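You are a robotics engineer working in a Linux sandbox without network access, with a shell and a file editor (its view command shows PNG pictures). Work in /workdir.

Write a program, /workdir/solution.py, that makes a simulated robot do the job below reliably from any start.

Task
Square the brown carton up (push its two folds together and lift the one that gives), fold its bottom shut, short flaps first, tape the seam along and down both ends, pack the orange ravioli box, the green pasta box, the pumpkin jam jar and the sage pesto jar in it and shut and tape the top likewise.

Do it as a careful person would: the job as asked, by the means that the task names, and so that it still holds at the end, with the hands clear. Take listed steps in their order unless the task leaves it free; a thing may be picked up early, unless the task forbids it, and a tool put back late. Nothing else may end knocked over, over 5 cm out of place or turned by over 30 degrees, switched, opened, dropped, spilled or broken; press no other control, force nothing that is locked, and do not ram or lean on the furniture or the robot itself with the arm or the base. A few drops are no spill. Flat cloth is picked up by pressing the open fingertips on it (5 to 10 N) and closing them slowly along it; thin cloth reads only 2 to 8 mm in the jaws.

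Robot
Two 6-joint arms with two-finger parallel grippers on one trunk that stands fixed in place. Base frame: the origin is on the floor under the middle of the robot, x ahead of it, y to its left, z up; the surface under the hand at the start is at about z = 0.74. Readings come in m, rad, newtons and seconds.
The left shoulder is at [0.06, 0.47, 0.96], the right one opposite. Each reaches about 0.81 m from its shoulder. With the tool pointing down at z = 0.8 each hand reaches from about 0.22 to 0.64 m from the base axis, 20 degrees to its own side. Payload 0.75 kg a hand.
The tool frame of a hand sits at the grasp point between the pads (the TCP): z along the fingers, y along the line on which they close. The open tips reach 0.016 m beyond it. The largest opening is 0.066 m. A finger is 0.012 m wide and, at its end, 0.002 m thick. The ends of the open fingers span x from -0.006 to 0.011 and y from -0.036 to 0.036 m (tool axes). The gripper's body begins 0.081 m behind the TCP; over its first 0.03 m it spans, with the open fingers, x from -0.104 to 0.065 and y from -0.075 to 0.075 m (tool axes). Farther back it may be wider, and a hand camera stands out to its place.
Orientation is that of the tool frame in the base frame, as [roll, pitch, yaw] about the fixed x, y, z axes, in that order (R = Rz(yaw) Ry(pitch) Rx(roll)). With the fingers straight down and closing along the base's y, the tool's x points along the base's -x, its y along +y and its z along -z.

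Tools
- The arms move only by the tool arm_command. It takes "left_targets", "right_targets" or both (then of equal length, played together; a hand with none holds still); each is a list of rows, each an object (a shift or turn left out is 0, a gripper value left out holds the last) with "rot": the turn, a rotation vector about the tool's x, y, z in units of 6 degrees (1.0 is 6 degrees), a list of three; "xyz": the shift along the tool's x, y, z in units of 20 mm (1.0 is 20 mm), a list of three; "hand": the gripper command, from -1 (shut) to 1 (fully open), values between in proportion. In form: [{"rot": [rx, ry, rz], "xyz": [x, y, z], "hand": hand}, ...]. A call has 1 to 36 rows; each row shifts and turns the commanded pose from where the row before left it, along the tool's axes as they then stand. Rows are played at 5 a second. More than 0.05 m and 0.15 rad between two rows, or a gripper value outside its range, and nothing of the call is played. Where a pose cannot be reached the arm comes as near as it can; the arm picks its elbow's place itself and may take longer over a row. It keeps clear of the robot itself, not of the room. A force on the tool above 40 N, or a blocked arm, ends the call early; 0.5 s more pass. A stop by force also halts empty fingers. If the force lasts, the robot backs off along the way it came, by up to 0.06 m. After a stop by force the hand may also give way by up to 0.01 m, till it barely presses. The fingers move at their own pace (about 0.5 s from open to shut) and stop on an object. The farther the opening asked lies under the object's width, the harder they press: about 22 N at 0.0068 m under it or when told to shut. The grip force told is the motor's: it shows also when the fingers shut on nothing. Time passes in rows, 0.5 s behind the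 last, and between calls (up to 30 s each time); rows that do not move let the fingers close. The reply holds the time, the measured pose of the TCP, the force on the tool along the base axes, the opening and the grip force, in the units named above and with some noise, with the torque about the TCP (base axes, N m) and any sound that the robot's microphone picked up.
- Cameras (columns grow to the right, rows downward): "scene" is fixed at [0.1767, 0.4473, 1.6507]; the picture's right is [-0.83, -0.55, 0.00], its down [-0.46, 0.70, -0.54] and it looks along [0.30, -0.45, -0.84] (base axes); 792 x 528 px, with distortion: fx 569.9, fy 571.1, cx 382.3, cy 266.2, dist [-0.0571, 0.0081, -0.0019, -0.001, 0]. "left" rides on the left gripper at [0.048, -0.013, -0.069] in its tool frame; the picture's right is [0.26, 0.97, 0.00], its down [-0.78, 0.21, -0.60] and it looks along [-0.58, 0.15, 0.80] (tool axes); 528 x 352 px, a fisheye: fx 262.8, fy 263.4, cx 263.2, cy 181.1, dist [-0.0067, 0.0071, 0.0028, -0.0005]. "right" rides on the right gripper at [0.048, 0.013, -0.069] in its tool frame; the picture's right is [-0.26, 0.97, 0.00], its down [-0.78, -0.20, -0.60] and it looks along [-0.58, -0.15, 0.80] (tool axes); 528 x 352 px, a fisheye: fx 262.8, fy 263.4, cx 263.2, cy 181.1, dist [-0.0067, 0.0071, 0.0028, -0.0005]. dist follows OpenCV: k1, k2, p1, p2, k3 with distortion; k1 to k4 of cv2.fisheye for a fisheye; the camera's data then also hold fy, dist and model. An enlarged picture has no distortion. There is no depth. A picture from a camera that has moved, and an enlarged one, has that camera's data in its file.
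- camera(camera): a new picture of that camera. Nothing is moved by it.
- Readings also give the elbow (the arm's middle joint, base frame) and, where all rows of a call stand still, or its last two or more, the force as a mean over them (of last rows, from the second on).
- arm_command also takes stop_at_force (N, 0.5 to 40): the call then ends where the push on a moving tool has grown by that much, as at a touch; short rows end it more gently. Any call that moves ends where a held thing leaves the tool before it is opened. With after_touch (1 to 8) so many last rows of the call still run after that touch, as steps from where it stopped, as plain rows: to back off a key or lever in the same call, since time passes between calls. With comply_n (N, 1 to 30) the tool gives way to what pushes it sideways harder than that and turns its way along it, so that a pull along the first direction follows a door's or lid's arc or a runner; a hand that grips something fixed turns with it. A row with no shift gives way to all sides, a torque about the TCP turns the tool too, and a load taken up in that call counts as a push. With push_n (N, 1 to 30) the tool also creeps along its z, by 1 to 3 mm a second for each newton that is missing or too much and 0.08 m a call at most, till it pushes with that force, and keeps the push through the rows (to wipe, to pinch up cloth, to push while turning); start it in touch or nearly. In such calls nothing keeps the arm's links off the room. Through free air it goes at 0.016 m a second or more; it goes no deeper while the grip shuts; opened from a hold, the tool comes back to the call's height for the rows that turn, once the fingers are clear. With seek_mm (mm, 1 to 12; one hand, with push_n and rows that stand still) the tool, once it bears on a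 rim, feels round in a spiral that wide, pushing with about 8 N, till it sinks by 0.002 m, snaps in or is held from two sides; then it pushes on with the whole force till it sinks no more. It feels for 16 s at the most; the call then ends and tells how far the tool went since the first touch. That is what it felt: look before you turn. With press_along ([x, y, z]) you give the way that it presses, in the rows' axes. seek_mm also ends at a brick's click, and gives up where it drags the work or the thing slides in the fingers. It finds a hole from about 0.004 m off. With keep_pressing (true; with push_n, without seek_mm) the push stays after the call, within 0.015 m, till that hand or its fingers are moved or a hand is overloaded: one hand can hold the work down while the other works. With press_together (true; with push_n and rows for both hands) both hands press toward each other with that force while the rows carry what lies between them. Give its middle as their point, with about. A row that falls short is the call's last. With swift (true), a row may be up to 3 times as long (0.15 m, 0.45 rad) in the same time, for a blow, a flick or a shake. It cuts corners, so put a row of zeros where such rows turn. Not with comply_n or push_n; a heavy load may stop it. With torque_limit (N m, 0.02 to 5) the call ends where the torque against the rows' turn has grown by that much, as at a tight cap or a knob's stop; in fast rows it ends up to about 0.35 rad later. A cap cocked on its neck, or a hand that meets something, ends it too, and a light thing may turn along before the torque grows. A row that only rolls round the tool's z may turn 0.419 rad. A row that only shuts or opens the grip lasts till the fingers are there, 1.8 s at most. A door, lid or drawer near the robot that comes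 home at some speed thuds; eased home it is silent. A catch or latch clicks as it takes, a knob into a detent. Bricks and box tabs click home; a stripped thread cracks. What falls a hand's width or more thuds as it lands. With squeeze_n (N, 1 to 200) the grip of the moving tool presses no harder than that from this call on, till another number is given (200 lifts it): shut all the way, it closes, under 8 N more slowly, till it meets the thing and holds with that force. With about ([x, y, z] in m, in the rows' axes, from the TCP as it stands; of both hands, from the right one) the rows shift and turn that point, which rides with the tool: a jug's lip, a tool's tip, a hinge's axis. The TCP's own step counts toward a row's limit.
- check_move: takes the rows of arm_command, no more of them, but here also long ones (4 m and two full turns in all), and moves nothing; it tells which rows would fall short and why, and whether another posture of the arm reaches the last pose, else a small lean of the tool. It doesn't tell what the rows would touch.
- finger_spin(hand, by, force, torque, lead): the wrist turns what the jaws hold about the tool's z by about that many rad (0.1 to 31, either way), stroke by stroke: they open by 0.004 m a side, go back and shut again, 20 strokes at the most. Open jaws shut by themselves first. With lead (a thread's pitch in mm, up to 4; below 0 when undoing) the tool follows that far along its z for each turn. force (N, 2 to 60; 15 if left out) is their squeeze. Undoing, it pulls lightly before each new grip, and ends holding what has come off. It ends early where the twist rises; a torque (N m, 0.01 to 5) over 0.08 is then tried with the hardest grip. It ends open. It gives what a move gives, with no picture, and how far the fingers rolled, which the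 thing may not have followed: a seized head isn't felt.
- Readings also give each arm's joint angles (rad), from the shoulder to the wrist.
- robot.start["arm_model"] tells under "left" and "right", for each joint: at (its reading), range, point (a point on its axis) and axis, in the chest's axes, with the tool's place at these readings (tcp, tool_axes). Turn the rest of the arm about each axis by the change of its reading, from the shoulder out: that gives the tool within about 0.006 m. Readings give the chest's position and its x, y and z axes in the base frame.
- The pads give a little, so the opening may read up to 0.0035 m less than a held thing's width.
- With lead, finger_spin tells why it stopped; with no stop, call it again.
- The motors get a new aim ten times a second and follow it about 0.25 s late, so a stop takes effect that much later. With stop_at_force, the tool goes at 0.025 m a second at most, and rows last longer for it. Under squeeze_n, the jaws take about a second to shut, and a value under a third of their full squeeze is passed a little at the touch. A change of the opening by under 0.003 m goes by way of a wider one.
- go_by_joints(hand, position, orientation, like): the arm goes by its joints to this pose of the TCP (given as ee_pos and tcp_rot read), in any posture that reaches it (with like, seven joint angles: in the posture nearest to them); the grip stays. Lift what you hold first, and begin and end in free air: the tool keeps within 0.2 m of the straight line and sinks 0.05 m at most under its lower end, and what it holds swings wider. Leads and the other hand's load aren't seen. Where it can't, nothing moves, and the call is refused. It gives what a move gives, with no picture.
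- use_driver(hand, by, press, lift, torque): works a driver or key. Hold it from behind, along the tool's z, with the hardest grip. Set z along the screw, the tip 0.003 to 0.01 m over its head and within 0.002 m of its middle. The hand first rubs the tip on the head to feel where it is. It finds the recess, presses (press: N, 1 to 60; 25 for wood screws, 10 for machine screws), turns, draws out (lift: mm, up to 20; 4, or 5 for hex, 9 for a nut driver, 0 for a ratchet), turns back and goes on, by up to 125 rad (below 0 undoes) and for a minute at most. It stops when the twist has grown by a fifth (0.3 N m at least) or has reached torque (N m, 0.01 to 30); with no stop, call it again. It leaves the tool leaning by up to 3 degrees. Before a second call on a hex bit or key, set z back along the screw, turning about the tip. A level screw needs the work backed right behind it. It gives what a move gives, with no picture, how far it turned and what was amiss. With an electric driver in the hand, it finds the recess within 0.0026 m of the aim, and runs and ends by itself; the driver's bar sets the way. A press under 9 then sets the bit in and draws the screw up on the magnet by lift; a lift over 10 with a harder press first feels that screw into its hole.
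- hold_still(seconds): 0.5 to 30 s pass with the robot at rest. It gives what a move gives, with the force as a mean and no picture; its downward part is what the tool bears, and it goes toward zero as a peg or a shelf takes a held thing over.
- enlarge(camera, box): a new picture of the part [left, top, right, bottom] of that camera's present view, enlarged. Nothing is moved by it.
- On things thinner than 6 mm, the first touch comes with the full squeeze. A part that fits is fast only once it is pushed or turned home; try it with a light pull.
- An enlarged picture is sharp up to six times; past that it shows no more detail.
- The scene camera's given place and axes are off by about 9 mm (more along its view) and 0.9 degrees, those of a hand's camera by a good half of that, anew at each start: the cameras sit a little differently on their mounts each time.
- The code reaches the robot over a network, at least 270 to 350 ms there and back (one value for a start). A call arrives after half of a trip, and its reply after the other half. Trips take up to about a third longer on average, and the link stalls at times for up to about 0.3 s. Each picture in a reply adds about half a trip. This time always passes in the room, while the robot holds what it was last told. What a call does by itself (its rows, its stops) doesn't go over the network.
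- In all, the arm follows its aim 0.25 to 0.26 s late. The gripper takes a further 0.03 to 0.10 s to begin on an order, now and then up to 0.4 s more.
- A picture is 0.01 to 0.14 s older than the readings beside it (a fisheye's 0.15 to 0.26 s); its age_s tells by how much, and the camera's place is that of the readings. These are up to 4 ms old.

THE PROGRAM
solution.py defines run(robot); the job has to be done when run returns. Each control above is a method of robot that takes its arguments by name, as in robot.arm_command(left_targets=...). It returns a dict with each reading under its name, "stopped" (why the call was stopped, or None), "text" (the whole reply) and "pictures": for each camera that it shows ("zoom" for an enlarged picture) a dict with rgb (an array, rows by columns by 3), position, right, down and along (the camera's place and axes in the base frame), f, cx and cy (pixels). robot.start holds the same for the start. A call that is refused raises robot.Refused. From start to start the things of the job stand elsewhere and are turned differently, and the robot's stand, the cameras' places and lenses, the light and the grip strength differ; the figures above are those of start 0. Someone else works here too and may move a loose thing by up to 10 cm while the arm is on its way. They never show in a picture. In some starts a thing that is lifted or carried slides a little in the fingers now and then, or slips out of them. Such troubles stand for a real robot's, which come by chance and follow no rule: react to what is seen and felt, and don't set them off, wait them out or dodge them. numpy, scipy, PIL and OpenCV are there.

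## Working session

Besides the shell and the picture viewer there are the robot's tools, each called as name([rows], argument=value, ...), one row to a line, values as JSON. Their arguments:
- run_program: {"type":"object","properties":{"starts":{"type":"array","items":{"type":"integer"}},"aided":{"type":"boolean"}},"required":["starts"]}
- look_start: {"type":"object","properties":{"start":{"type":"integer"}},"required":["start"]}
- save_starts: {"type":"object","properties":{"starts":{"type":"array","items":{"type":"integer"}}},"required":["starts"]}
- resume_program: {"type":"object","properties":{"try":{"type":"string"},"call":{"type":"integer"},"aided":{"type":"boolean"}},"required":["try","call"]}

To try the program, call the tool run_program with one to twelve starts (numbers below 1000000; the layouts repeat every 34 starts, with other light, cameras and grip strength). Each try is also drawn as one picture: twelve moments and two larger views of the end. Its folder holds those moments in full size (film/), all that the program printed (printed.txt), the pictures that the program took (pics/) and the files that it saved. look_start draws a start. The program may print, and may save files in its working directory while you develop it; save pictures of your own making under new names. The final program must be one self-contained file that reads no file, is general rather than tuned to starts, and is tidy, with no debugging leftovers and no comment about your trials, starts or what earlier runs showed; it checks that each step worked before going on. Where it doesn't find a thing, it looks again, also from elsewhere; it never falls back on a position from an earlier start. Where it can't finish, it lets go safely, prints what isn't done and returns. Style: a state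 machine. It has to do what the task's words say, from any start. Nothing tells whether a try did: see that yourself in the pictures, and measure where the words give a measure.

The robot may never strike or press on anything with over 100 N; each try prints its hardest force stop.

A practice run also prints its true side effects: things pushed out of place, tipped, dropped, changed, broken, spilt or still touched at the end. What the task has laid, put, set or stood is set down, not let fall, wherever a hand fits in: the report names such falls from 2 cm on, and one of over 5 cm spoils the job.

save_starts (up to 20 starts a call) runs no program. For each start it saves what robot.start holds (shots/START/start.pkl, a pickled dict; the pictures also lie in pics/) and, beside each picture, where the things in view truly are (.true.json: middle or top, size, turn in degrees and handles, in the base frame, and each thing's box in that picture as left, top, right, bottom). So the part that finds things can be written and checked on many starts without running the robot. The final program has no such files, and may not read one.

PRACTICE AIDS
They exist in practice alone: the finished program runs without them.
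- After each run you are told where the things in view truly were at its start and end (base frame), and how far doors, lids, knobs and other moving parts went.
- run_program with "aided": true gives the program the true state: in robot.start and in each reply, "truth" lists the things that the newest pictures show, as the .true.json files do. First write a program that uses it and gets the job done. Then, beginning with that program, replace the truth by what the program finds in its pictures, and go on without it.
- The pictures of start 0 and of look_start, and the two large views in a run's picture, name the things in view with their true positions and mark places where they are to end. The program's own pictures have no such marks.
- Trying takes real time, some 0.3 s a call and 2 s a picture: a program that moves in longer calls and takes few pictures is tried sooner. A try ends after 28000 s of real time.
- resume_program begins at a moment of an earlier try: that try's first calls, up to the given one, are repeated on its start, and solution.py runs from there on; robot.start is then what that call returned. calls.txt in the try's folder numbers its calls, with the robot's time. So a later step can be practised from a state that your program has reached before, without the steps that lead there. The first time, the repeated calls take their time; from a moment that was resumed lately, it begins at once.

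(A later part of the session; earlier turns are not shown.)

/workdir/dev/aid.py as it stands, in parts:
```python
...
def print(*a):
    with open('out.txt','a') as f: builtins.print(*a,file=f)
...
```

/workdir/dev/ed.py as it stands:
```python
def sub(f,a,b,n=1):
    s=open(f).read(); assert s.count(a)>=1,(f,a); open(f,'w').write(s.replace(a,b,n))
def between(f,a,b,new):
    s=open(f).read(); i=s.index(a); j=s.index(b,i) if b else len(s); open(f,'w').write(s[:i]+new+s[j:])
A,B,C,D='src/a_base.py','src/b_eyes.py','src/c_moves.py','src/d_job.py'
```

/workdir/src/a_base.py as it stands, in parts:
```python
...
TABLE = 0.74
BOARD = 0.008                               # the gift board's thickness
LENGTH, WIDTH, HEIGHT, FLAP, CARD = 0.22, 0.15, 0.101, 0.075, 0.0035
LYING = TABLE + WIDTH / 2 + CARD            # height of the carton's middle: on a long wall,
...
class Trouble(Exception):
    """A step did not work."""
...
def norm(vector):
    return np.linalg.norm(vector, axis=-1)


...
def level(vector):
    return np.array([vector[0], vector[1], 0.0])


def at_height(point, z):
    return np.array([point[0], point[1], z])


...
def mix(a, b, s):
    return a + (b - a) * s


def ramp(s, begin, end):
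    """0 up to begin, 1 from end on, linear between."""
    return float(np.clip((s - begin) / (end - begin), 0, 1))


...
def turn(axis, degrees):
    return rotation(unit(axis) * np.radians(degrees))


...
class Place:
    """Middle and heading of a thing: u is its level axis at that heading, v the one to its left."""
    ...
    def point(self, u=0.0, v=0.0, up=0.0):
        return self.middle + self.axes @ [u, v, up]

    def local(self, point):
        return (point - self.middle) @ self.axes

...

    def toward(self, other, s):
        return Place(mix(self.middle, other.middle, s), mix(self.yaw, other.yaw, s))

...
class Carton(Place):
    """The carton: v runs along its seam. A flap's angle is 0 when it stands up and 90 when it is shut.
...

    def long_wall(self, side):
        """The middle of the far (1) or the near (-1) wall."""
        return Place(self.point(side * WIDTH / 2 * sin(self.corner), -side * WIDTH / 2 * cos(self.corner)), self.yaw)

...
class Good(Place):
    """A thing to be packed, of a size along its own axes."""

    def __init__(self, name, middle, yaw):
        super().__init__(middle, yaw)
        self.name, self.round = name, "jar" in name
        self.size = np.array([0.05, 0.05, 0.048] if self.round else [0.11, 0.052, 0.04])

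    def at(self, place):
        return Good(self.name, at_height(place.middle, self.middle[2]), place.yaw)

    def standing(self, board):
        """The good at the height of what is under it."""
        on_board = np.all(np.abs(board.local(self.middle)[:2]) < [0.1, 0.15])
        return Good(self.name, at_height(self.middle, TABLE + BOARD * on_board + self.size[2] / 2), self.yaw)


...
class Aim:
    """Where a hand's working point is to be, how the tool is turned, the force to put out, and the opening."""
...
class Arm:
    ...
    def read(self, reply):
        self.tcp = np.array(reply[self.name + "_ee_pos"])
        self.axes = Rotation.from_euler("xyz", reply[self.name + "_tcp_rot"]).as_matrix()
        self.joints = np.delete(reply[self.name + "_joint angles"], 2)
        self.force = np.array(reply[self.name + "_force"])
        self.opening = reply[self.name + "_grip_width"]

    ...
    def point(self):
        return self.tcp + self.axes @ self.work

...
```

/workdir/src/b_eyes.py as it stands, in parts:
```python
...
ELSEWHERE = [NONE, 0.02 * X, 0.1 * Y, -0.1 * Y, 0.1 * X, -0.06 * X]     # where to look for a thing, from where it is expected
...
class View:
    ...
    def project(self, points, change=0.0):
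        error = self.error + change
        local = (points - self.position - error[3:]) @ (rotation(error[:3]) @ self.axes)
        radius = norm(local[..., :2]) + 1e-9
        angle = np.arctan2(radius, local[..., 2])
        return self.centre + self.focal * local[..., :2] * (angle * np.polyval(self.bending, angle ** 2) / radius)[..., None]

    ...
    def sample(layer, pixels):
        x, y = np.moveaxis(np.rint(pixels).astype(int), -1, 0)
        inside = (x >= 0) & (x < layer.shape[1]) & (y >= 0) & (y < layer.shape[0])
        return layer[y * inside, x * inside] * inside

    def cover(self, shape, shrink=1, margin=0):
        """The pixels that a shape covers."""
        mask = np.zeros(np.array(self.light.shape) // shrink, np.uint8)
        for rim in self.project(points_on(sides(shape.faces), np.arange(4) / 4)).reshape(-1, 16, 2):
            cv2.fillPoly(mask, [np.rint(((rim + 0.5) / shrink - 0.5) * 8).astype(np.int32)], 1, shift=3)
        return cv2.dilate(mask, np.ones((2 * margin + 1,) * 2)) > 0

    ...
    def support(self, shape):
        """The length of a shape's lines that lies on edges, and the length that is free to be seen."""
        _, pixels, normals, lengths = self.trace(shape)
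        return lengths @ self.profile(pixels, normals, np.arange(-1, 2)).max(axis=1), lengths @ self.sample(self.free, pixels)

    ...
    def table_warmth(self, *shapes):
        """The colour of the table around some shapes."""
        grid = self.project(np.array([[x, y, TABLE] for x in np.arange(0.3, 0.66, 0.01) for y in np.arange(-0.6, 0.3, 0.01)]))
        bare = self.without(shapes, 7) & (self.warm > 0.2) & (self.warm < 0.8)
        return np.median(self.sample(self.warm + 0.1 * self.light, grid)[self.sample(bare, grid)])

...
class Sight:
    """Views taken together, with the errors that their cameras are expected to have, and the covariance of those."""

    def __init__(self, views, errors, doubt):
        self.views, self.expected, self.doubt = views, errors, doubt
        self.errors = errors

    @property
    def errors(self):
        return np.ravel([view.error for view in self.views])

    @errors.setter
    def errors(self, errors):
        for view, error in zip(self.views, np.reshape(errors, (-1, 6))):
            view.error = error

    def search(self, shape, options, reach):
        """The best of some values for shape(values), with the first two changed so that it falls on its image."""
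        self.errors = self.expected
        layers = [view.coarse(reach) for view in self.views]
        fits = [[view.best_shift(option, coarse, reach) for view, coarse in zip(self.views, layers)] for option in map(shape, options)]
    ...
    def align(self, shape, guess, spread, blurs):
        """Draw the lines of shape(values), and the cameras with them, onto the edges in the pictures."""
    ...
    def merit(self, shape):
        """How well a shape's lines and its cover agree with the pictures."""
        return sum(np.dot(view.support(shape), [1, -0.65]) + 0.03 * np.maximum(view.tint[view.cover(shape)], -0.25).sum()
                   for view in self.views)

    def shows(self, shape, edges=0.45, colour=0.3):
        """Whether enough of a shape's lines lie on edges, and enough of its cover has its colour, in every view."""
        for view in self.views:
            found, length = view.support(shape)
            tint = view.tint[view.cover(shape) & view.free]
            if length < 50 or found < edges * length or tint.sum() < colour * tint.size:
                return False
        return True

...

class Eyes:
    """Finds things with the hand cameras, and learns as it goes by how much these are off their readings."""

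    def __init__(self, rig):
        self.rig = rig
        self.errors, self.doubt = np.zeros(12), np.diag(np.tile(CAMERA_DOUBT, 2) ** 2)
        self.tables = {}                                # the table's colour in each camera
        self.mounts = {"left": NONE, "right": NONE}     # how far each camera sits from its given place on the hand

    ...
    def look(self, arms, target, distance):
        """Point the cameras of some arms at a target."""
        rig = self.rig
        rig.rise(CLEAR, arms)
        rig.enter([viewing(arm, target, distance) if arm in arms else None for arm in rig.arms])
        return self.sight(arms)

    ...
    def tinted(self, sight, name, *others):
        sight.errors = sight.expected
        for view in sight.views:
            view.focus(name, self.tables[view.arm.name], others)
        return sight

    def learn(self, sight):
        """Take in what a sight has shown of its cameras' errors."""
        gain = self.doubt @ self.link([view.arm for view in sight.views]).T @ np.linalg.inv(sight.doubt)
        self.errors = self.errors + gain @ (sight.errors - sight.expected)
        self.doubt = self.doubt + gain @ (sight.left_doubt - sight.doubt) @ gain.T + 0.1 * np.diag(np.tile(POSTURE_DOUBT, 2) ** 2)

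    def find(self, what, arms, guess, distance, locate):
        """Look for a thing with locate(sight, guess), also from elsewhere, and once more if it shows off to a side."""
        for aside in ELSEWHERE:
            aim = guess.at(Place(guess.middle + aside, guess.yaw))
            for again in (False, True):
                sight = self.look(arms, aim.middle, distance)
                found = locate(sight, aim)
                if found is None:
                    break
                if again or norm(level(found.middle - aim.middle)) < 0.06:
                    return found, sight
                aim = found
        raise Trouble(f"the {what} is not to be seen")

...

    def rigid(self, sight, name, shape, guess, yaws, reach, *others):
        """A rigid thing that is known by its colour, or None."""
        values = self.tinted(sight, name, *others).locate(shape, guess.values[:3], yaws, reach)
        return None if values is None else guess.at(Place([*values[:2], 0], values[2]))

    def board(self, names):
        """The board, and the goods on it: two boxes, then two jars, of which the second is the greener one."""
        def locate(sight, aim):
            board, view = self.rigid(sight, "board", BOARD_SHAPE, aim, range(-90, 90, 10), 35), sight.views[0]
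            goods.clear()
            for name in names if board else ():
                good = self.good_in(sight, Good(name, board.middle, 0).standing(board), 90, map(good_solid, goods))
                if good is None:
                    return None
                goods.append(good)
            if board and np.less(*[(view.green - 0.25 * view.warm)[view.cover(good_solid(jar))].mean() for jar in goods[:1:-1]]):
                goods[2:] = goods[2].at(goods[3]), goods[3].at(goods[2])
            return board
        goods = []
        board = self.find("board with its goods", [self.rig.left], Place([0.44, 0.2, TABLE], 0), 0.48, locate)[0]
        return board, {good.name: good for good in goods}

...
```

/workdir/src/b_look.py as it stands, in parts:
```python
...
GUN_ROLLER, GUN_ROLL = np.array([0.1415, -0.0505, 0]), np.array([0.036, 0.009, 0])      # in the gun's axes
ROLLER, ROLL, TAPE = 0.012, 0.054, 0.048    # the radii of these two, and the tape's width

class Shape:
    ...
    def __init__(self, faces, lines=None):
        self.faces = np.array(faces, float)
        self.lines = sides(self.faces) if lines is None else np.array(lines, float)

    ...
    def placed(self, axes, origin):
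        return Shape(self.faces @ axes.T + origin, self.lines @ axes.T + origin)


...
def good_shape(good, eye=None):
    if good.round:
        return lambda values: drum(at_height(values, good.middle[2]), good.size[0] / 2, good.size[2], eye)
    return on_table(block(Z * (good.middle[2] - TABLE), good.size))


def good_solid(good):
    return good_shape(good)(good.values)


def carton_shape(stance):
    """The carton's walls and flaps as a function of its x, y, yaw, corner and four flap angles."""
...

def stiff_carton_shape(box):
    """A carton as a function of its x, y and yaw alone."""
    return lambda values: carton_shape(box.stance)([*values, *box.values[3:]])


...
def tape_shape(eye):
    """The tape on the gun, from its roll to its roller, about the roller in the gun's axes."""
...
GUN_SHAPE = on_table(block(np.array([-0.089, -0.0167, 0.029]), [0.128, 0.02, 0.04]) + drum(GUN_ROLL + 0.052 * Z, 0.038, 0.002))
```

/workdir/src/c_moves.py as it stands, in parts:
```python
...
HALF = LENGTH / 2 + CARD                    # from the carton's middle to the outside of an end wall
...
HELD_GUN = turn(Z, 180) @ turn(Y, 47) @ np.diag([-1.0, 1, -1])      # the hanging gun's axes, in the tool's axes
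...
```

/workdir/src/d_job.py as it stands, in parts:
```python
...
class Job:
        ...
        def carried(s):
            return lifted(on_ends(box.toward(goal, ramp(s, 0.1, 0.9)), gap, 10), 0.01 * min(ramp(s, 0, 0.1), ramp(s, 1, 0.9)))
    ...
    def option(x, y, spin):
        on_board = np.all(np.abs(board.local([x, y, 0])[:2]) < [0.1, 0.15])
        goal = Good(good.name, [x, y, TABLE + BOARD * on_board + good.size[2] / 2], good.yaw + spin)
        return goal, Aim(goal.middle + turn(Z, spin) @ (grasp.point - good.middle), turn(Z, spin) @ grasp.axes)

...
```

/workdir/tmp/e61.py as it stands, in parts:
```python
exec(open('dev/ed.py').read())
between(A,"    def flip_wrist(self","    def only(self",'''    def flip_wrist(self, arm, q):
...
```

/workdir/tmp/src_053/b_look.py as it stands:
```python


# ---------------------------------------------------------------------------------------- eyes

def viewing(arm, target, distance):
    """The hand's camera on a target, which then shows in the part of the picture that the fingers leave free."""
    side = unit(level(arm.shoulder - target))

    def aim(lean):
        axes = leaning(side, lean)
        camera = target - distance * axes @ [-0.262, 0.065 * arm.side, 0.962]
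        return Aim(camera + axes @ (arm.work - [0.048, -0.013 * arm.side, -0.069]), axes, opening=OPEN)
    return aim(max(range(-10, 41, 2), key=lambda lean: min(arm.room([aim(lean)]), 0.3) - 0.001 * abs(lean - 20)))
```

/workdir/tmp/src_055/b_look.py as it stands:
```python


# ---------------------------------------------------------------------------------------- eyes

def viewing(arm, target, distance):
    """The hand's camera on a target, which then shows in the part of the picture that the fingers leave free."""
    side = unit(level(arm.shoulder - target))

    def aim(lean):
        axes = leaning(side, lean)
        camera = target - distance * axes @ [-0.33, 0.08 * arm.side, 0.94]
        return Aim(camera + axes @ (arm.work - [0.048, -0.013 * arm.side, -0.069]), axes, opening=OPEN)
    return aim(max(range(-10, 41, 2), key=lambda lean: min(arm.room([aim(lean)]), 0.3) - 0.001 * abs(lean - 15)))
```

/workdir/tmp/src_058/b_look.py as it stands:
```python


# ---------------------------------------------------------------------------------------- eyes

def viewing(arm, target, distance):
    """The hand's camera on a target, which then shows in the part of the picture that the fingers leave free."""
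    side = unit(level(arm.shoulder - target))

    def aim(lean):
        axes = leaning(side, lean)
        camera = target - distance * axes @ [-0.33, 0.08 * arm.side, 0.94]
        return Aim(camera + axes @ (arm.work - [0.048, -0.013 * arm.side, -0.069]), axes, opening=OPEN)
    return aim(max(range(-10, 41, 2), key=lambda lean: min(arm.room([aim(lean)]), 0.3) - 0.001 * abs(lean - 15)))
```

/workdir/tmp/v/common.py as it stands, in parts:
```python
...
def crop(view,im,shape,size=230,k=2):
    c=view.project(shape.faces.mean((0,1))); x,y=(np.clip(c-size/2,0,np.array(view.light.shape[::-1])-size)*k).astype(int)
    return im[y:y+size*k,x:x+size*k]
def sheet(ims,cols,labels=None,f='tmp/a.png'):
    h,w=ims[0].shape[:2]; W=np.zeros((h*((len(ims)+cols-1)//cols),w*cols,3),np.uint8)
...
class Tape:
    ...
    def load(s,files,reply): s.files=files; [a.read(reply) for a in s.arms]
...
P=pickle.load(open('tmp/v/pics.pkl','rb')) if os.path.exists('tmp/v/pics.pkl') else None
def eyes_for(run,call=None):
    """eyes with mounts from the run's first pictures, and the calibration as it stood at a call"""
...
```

```bash
cd /workdir; cp -r src src_0614 2>/dev/null; cat > tmp/e.py <<'EOF'
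exec(open('dev/ed.py').read())
# ---- base
sub(A,'''    def long_wall(self, side):''','''    @property
    def loose(self):
        """The flaps whose angles can be seen."""
        return [flap for flap in (2, 3, 0, 1) if self.stance != LYING and (flap < 2 or self.flaps[:2].max() < 45)]

    def long_wall(self, side):''')
sub(A,'''    def __init__(self, name, middle, yaw):
        super().__init__(middle, yaw)
        self.name, self.round = name, "jar" in name
        self.size = np.array([0.05, 0.05, 0.048] if self.round else [0.11, 0.052, 0.04])

    def at(self, place):
        return Good(self.name, at_height(place.middle, self.middle[2]), place.yaw)

    def standing(self, board):
        """The good at the height of what is under it."""
        on_board = np.all(np.abs(board.local(self.middle)[:2]) < [0.1, 0.15])
        return Good(self.name, at_height(self.middle, TABLE + BOARD * on_board + self.size[2] / 2), self.yaw)
''','''    def __init__(self, name, middle, yaw, tipped=False):
        super().__init__(middle, yaw)
        self.name, self.round, self.tipped = name, "jar" in name, tipped
        self.size = np.array([0.05, 0.05, 0.048] if self.round else [0.11, 0.04, 0.052] if tipped else [0.11, 0.052, 0.04])

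    def at(self, place):
        return Good(self.name, at_height(place.middle, self.middle[2]), place.yaw, self.tipped)

    def standing(self, board):
        """The good at the height of what is under it."""
        on_board = np.all(np.abs(board.local(self.middle)[:2]) < [0.1, 0.15])
        return Good(self.name, at_height(self.middle, TABLE + BOARD * on_board + self.size[2] / 2), self.yaw, self.tipped)
''')
sub(A,'''    def toward(self, other, s):
        axes = self.axes @''','''    def carried(self, before, after):
        """The aim as it rides along with a thing from one place to another."""
        spin = turn(Z, after.yaw - before.yaw)
        return Aim(after.middle + spin @ (self.point - before.middle), spin @ self.axes, self.force, self.opening)

    def toward(self, other, s):
        axes = self.axes @''')
# ---- shapes
sub('src/b_look.py','''def stiff_carton_shape(box):''','''def carton_solid(box):
    return carton_shape(box.stance)(box.values)


def stiff_carton_shape(box):''')
# ---- eyes
between(B,'    def shows(self','class Eyes:','''    def shows(self, shape):
        """Whether enough of a shape's lines lie on edges, and enough of its cover has its colour, in every view."""
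        for view in self.views:
            found, length = view.support(shape)
            tint = view.tint[view.cover(shape) & view.free]
            if length < 50 or found < 0.45 * length or tint.sum() < min(0.3, 1.3 - 2.6 * found / length) * tint.size:
                return False
        return True

    def locate(self, shape, guess, yaws, reach):
        """The x, y and yaw of a rigid shape, tried at yaws from a guess and within a reach in the pictures; or None."""
        values = self.search(shape, [np.add(guess, [0, 0, yaw]) for yaw in yaws], reach)
        values = self.search(shape, [values + [0, 0, yaw] for yaw in ((-6, 0, 6) if len(yaws) > 1 else (0,))], 8)
        values = self.align(shape, values, [0.02, 0.02, 10], [4, 3, 3, 2, 2, 1.5, 1.5, 1, 1])
        return values if self.shows(shape(values)) else None

    def locate_carton(self, guesses, yaws):
        """The carton that fits best, tried at yaws and corners from some guesses; or None."""
        fits = []
        for guess in guesses:
            shape, spread = carton_shape(guess.stance), [0.05, 0.05, 15, 10, *[8 if flap in guess.loose else 1 for flap in range(4)]]
            first = self.search(shape, [guess.values + yaw * np.eye(8)[2] for yaw in yaws], 30)
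            for corner in guess.corner + np.array([0, -12, 12] if guess.corner > 14 else [0]):
                values = self.search(shape, [np.array([*first[:2], first[2] + yaw, corner, *first[4:]]) for yaw in (-12, -6, 0, 6, 12)], 20)
                values = self.align(shape, values, spread, [4, 4, 3, 3, 2, 2, 1.5])
                fits.append((self.merit(shape(values)), values, self.errors, guess, shape, spread))
        _, values, self.errors, guess, shape, spread = max(fits, key=lambda fit: fit[0])
        for blurs in ([3, 2, 2, 1.5], [2, 1.5, 1.5, 1.2, 1, 1, 1]):
            for flap in guess.loose:
                options = [np.where(np.arange(8) == 4 + flap, angle, values) for angle in range(-100, 101, 5)]
                values = max(options, key=lambda option: self.merit(shape(option)) - 0.4 * abs(option[4 + flap] - guess.flaps[flap]))
            values = self.align(shape, values, spread, blurs)
        return Carton(Place([*values[:2], 0], values[2]), guess.stance, max(2, values[3]), values[4:]) if self.shows(shape(values)) else None


''')
between(B,'    def find(self, what','    def rigid(self','''    def find(self, what, arms, guess, height, distance, locate):
        """Look for a thing with locate(sight, guess), also from elsewhere, and once more if it shows off to a side."""
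        for aside in ELSEWHERE:
            aim = Place(guess.middle + aside, guess.yaw)
            for again in (False, True):
                self.last = self.look(arms, at_height(aim.middle, height), distance)
                found = locate(self.last, aim)
                if found is None:
                    break
                if again or norm(level(found.middle - aim.middle)) < 0.06:
                    return found
                aim = found
        raise Trouble(f"the {what} is not to be seen")

    def carton(self, guesses, arms=None, turns=20):
        """The carton, which is expected to be like one of some guesses, and about where the first one is."""
        def locate(sight, aim):
            for view in sight.views:
                self.tables[view.arm.name] = view.table_warmth(*[carton_solid(guess.at(aim)) for guess in guesses])
            return self.tinted(sight, "carton").locate_carton([guess.at(aim) for guess in guesses], range(-turns, turns + 1, 10))
        pose = (TABLE, 0.52) if guesses[0].corner < 40 else (guesses[0].stance + 0.02, 0.42)
        box = self.find("carton", arms or self.rig.arms, guesses[0], *pose, locate)
        self.learn(self.last)
        return box

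    def taped(self, box, along, up):
        """Whether tape showed at a place of the seam in the last look: it is warmer than the card to either side."""
        def warmth(view, across):
            spots = [box.point(side * u, along + (up == 0) * step, HEIGHT / 2 + CARD + up + (up != 0) * step)
                     for side in (1, -1) for u in across for step in (-0.004, 0, 0.004)]
            return np.median(view.sample(view.warm, view.project(np.array(spots))))
        return np.mean([warmth(view, (0.009, 0.013, 0.017)) - warmth(view, (0.036, 0.045, 0.054))
                        for view in self.last.views if up == 0 or (view.position - box.point(0, along)) @ box.v * along > 0])

''')
between(B,'        board = self.find("board with','','''        board = self.find("board with its goods", [self.rig.left], Place([0.44, 0.2, TABLE], 0), TABLE, 0.48, locate)
        return board, {good.name: good for good in goods}

    def gun_in(self, sight, guess, turns):
        return self.rigid(sight, "gun", GUN_SHAPE, Place(at_height(guess.middle, GUN_MIDDLE), guess.yaw),
                          range(-turns, turns + 1, 10), 40)

    def gun(self, guess, turns):
        return self.find("tape gun", [self.rig.right], guess, GUN_MIDDLE, 0.4, lambda sight, aim: self.gun_in(sight, aim, turns))

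    def good_in(self, sight, guess, turns, others):
        shape = good_shape(guess, sight.views[0].position)
        return self.rigid(sight, guess.name, shape, guess, [0] if guess.round else range(-turns, turns + 1, 10), 45, *others)

    def good(self, arm, guesses, others):
        """A good that is like one of some guesses, wherever the shapes of other things are not."""
        def locate(sight, aim):
            fits = []
            for guess in guesses:
                good = self.good_in(sight, guess.at(aim), 90, others)
                if good:
                    fits.append((sight.merit(good_solid(good)), good))
            return max(fits, key=lambda fit: fit[0])[1] if fits else None
        return self.find(guesses[0].name, [arm], guesses[0], guesses[0].middle[2], 0.42, locate)

    def roller(self, box):
        """Where the left hand's camera sees the tape gun's roller, but for its place along the seam; or None."""
        right, sight = self.rig.right, self.sight([self.rig.left], 2)
        seen = self.rigid(sight, "carton", stiff_carton_shape(box), box, [0], 12)
        if seen is None:
            return None
        sight = Sight(sight.views, sight.errors, 1e-10 * np.eye(6))
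        across, along, up = box.local(right.point)
        axes = right.axes @ HELD_GUN
        tape = tape_shape((sight.views[0].position - right.point) @ axes)
        values = self.tinted(sight, "tape").locate(
            lambda values: tape.placed(turn(box.v, values[2]) @ axes, seen.point(values[0], along, values[1])), [across, up, 0], [-8, 0, 8], 15)
        return None if values is None else box.point(values[0], along, values[1] + 0.007)
''')
sub(B,'''        self.tables = {}      ''','''        self.last = None                                # the sight in which something was last found
        self.tables = {}      ''')
sub(B,'Good(name, board.middle, 0).standing(board)','Good(name, board.middle, 0).standing(board)')
sub('src/b_look.py','ROLLER, ROLL, TAPE =','GUN_MIDDLE = TABLE + 0.029                  # height of the lying gun\'s axes\nROLLER, ROLL, TAPE =')
EOF
python3 tmp/e.py; cat > tmp/v/k1.py <<'EOF'
exec(open('/workdir/tmp/v/common.py').read())
def one(run):
    out=[]
    ps=[p for p in P[run] if p['state']=='return_gun' and p['cam']!='scene'][-2:]
    if len(ps)<2 or ps[0]['cam']!='left': return run,None,None
    rig,E=eyes_for(run,ps[0]['call']); rig.load({p['cam']:p['file'] for p in ps},ps[0]['reply'])
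    m=pickle.loads(ps[0]['memory'])['job']['box']; g=Carton(Place(m['middle'],m['yaw']),m['stance'],m['corner'],[90]*4)
    try: b=E.carton([g])
    except Trouble as t: return run,None,None
    s=[E.taped(b,a,0) for a in np.arange(-0.1,0.101,0.02)]+[E.taped(b,HALF,up) for up in(-0.012,-0.03,-0.05)]
    v=E.last.views[0]
    return run,(b.flaps.round(),(np.array(s)*100).round().astype(int)),crop(v,cv2.resize(v.rgb,None,fx=2,fy=2),carton_solid(b),170)
R=[r for r in Pool(2).map(one,sorted(P)) if r[1]]
for r in R: print(r[0],*r[1])
sheet([r[2] for r in R[-12:]],4,[r[0] for r in R[-12:]])
EOF
python3 tmp/v/k1.py
```

```text
multiprocessing.pool.RemoteTraceback: 
"""
Traceback (most recent call last):
  File "/workdir/tmp/v/k1.py", line 7, in one
    m=pickle.loads(ps[0]['memory'])['job']['box']; g=Carton(Place(m['middle'],m['yaw']),m['stance'],m['corner'],[90]*4)
                   ~~~~~^^^^^^^^^^
KeyError: 'memory'
"""

The above exception was the direct cause of the following exception:

Traceback (most recent call last):
  File "/workdir/tmp/v/k1.py", line 13, in <module>
    R=[r for r in Pool(2).map(one,sorted(P)) if r[1]]
                  ~~~~~~~~~~~^^^^^^^^^^^^^^^
KeyError: 'memory'
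```

```bash
cd /workdir; python3 - <<'EOF'
exec(open('dev/ed.py').read())
sub(B,'min(0.3, 1.3 - 2.6 * found / length) * tint.size','mix(0.3, -0.35, ramp(found / length, 0.5, 0.68)) * tint.size')
sub('tmp/v/k1.py',"m=pickle.loads(ps[0]['memory'])['job']['box']","m=pickle.loads([s for s in pickle.load(open('runs/'+run+'/log.pkl','rb'))['snap'] if s[0]<ps[0]['call']][-1][2])['job']['box']")
EOF
python3 tmp/v/k1.py
```

```text
055_start0 [61. 93. 90. 90.] [50 54 55 56 57 57 59 61 62 63 64 78 75 73]
055_start11 [60. 90. 90. 90.] [72 70 70 70 70 70 70 69 68 66 66 36 25 26]
055_start24 [84. 85. 90. 90.] [69 67 68 66 66 64 64 64 64 65 64  3 73  2]
060_start0 [56. 93. 90. 90.] [46 55 56 56 56 57 58 59 61 63 64 70 68 69]
060_start1 [88. 89. 90. 90.] [71 70 70 69 69 69 68 69 69 68 69 65 66  0]
060_start14 [90. 97. 90. 90.] [66 62 64 65 64 65 64 65 66 67 18  1 45 72]
060_start23 [57. 93. 90. 90.] [55 53 54 54 55 56 57 59 60 62 52 72 71 70]
060_start27 [88. 88. 90. 90.] [66 61 61 61 61 62 62 62 64 65 66 88 85 84]
060_start3 [87. 89. 90. 90.] [61 62 62 63 63 60 60 61 63 63 61 86 84 76]
060_start5 [59. 90. 90. 90.] [65 64 66 66 67 67 68 68 68 67 61 82 70 61]
```

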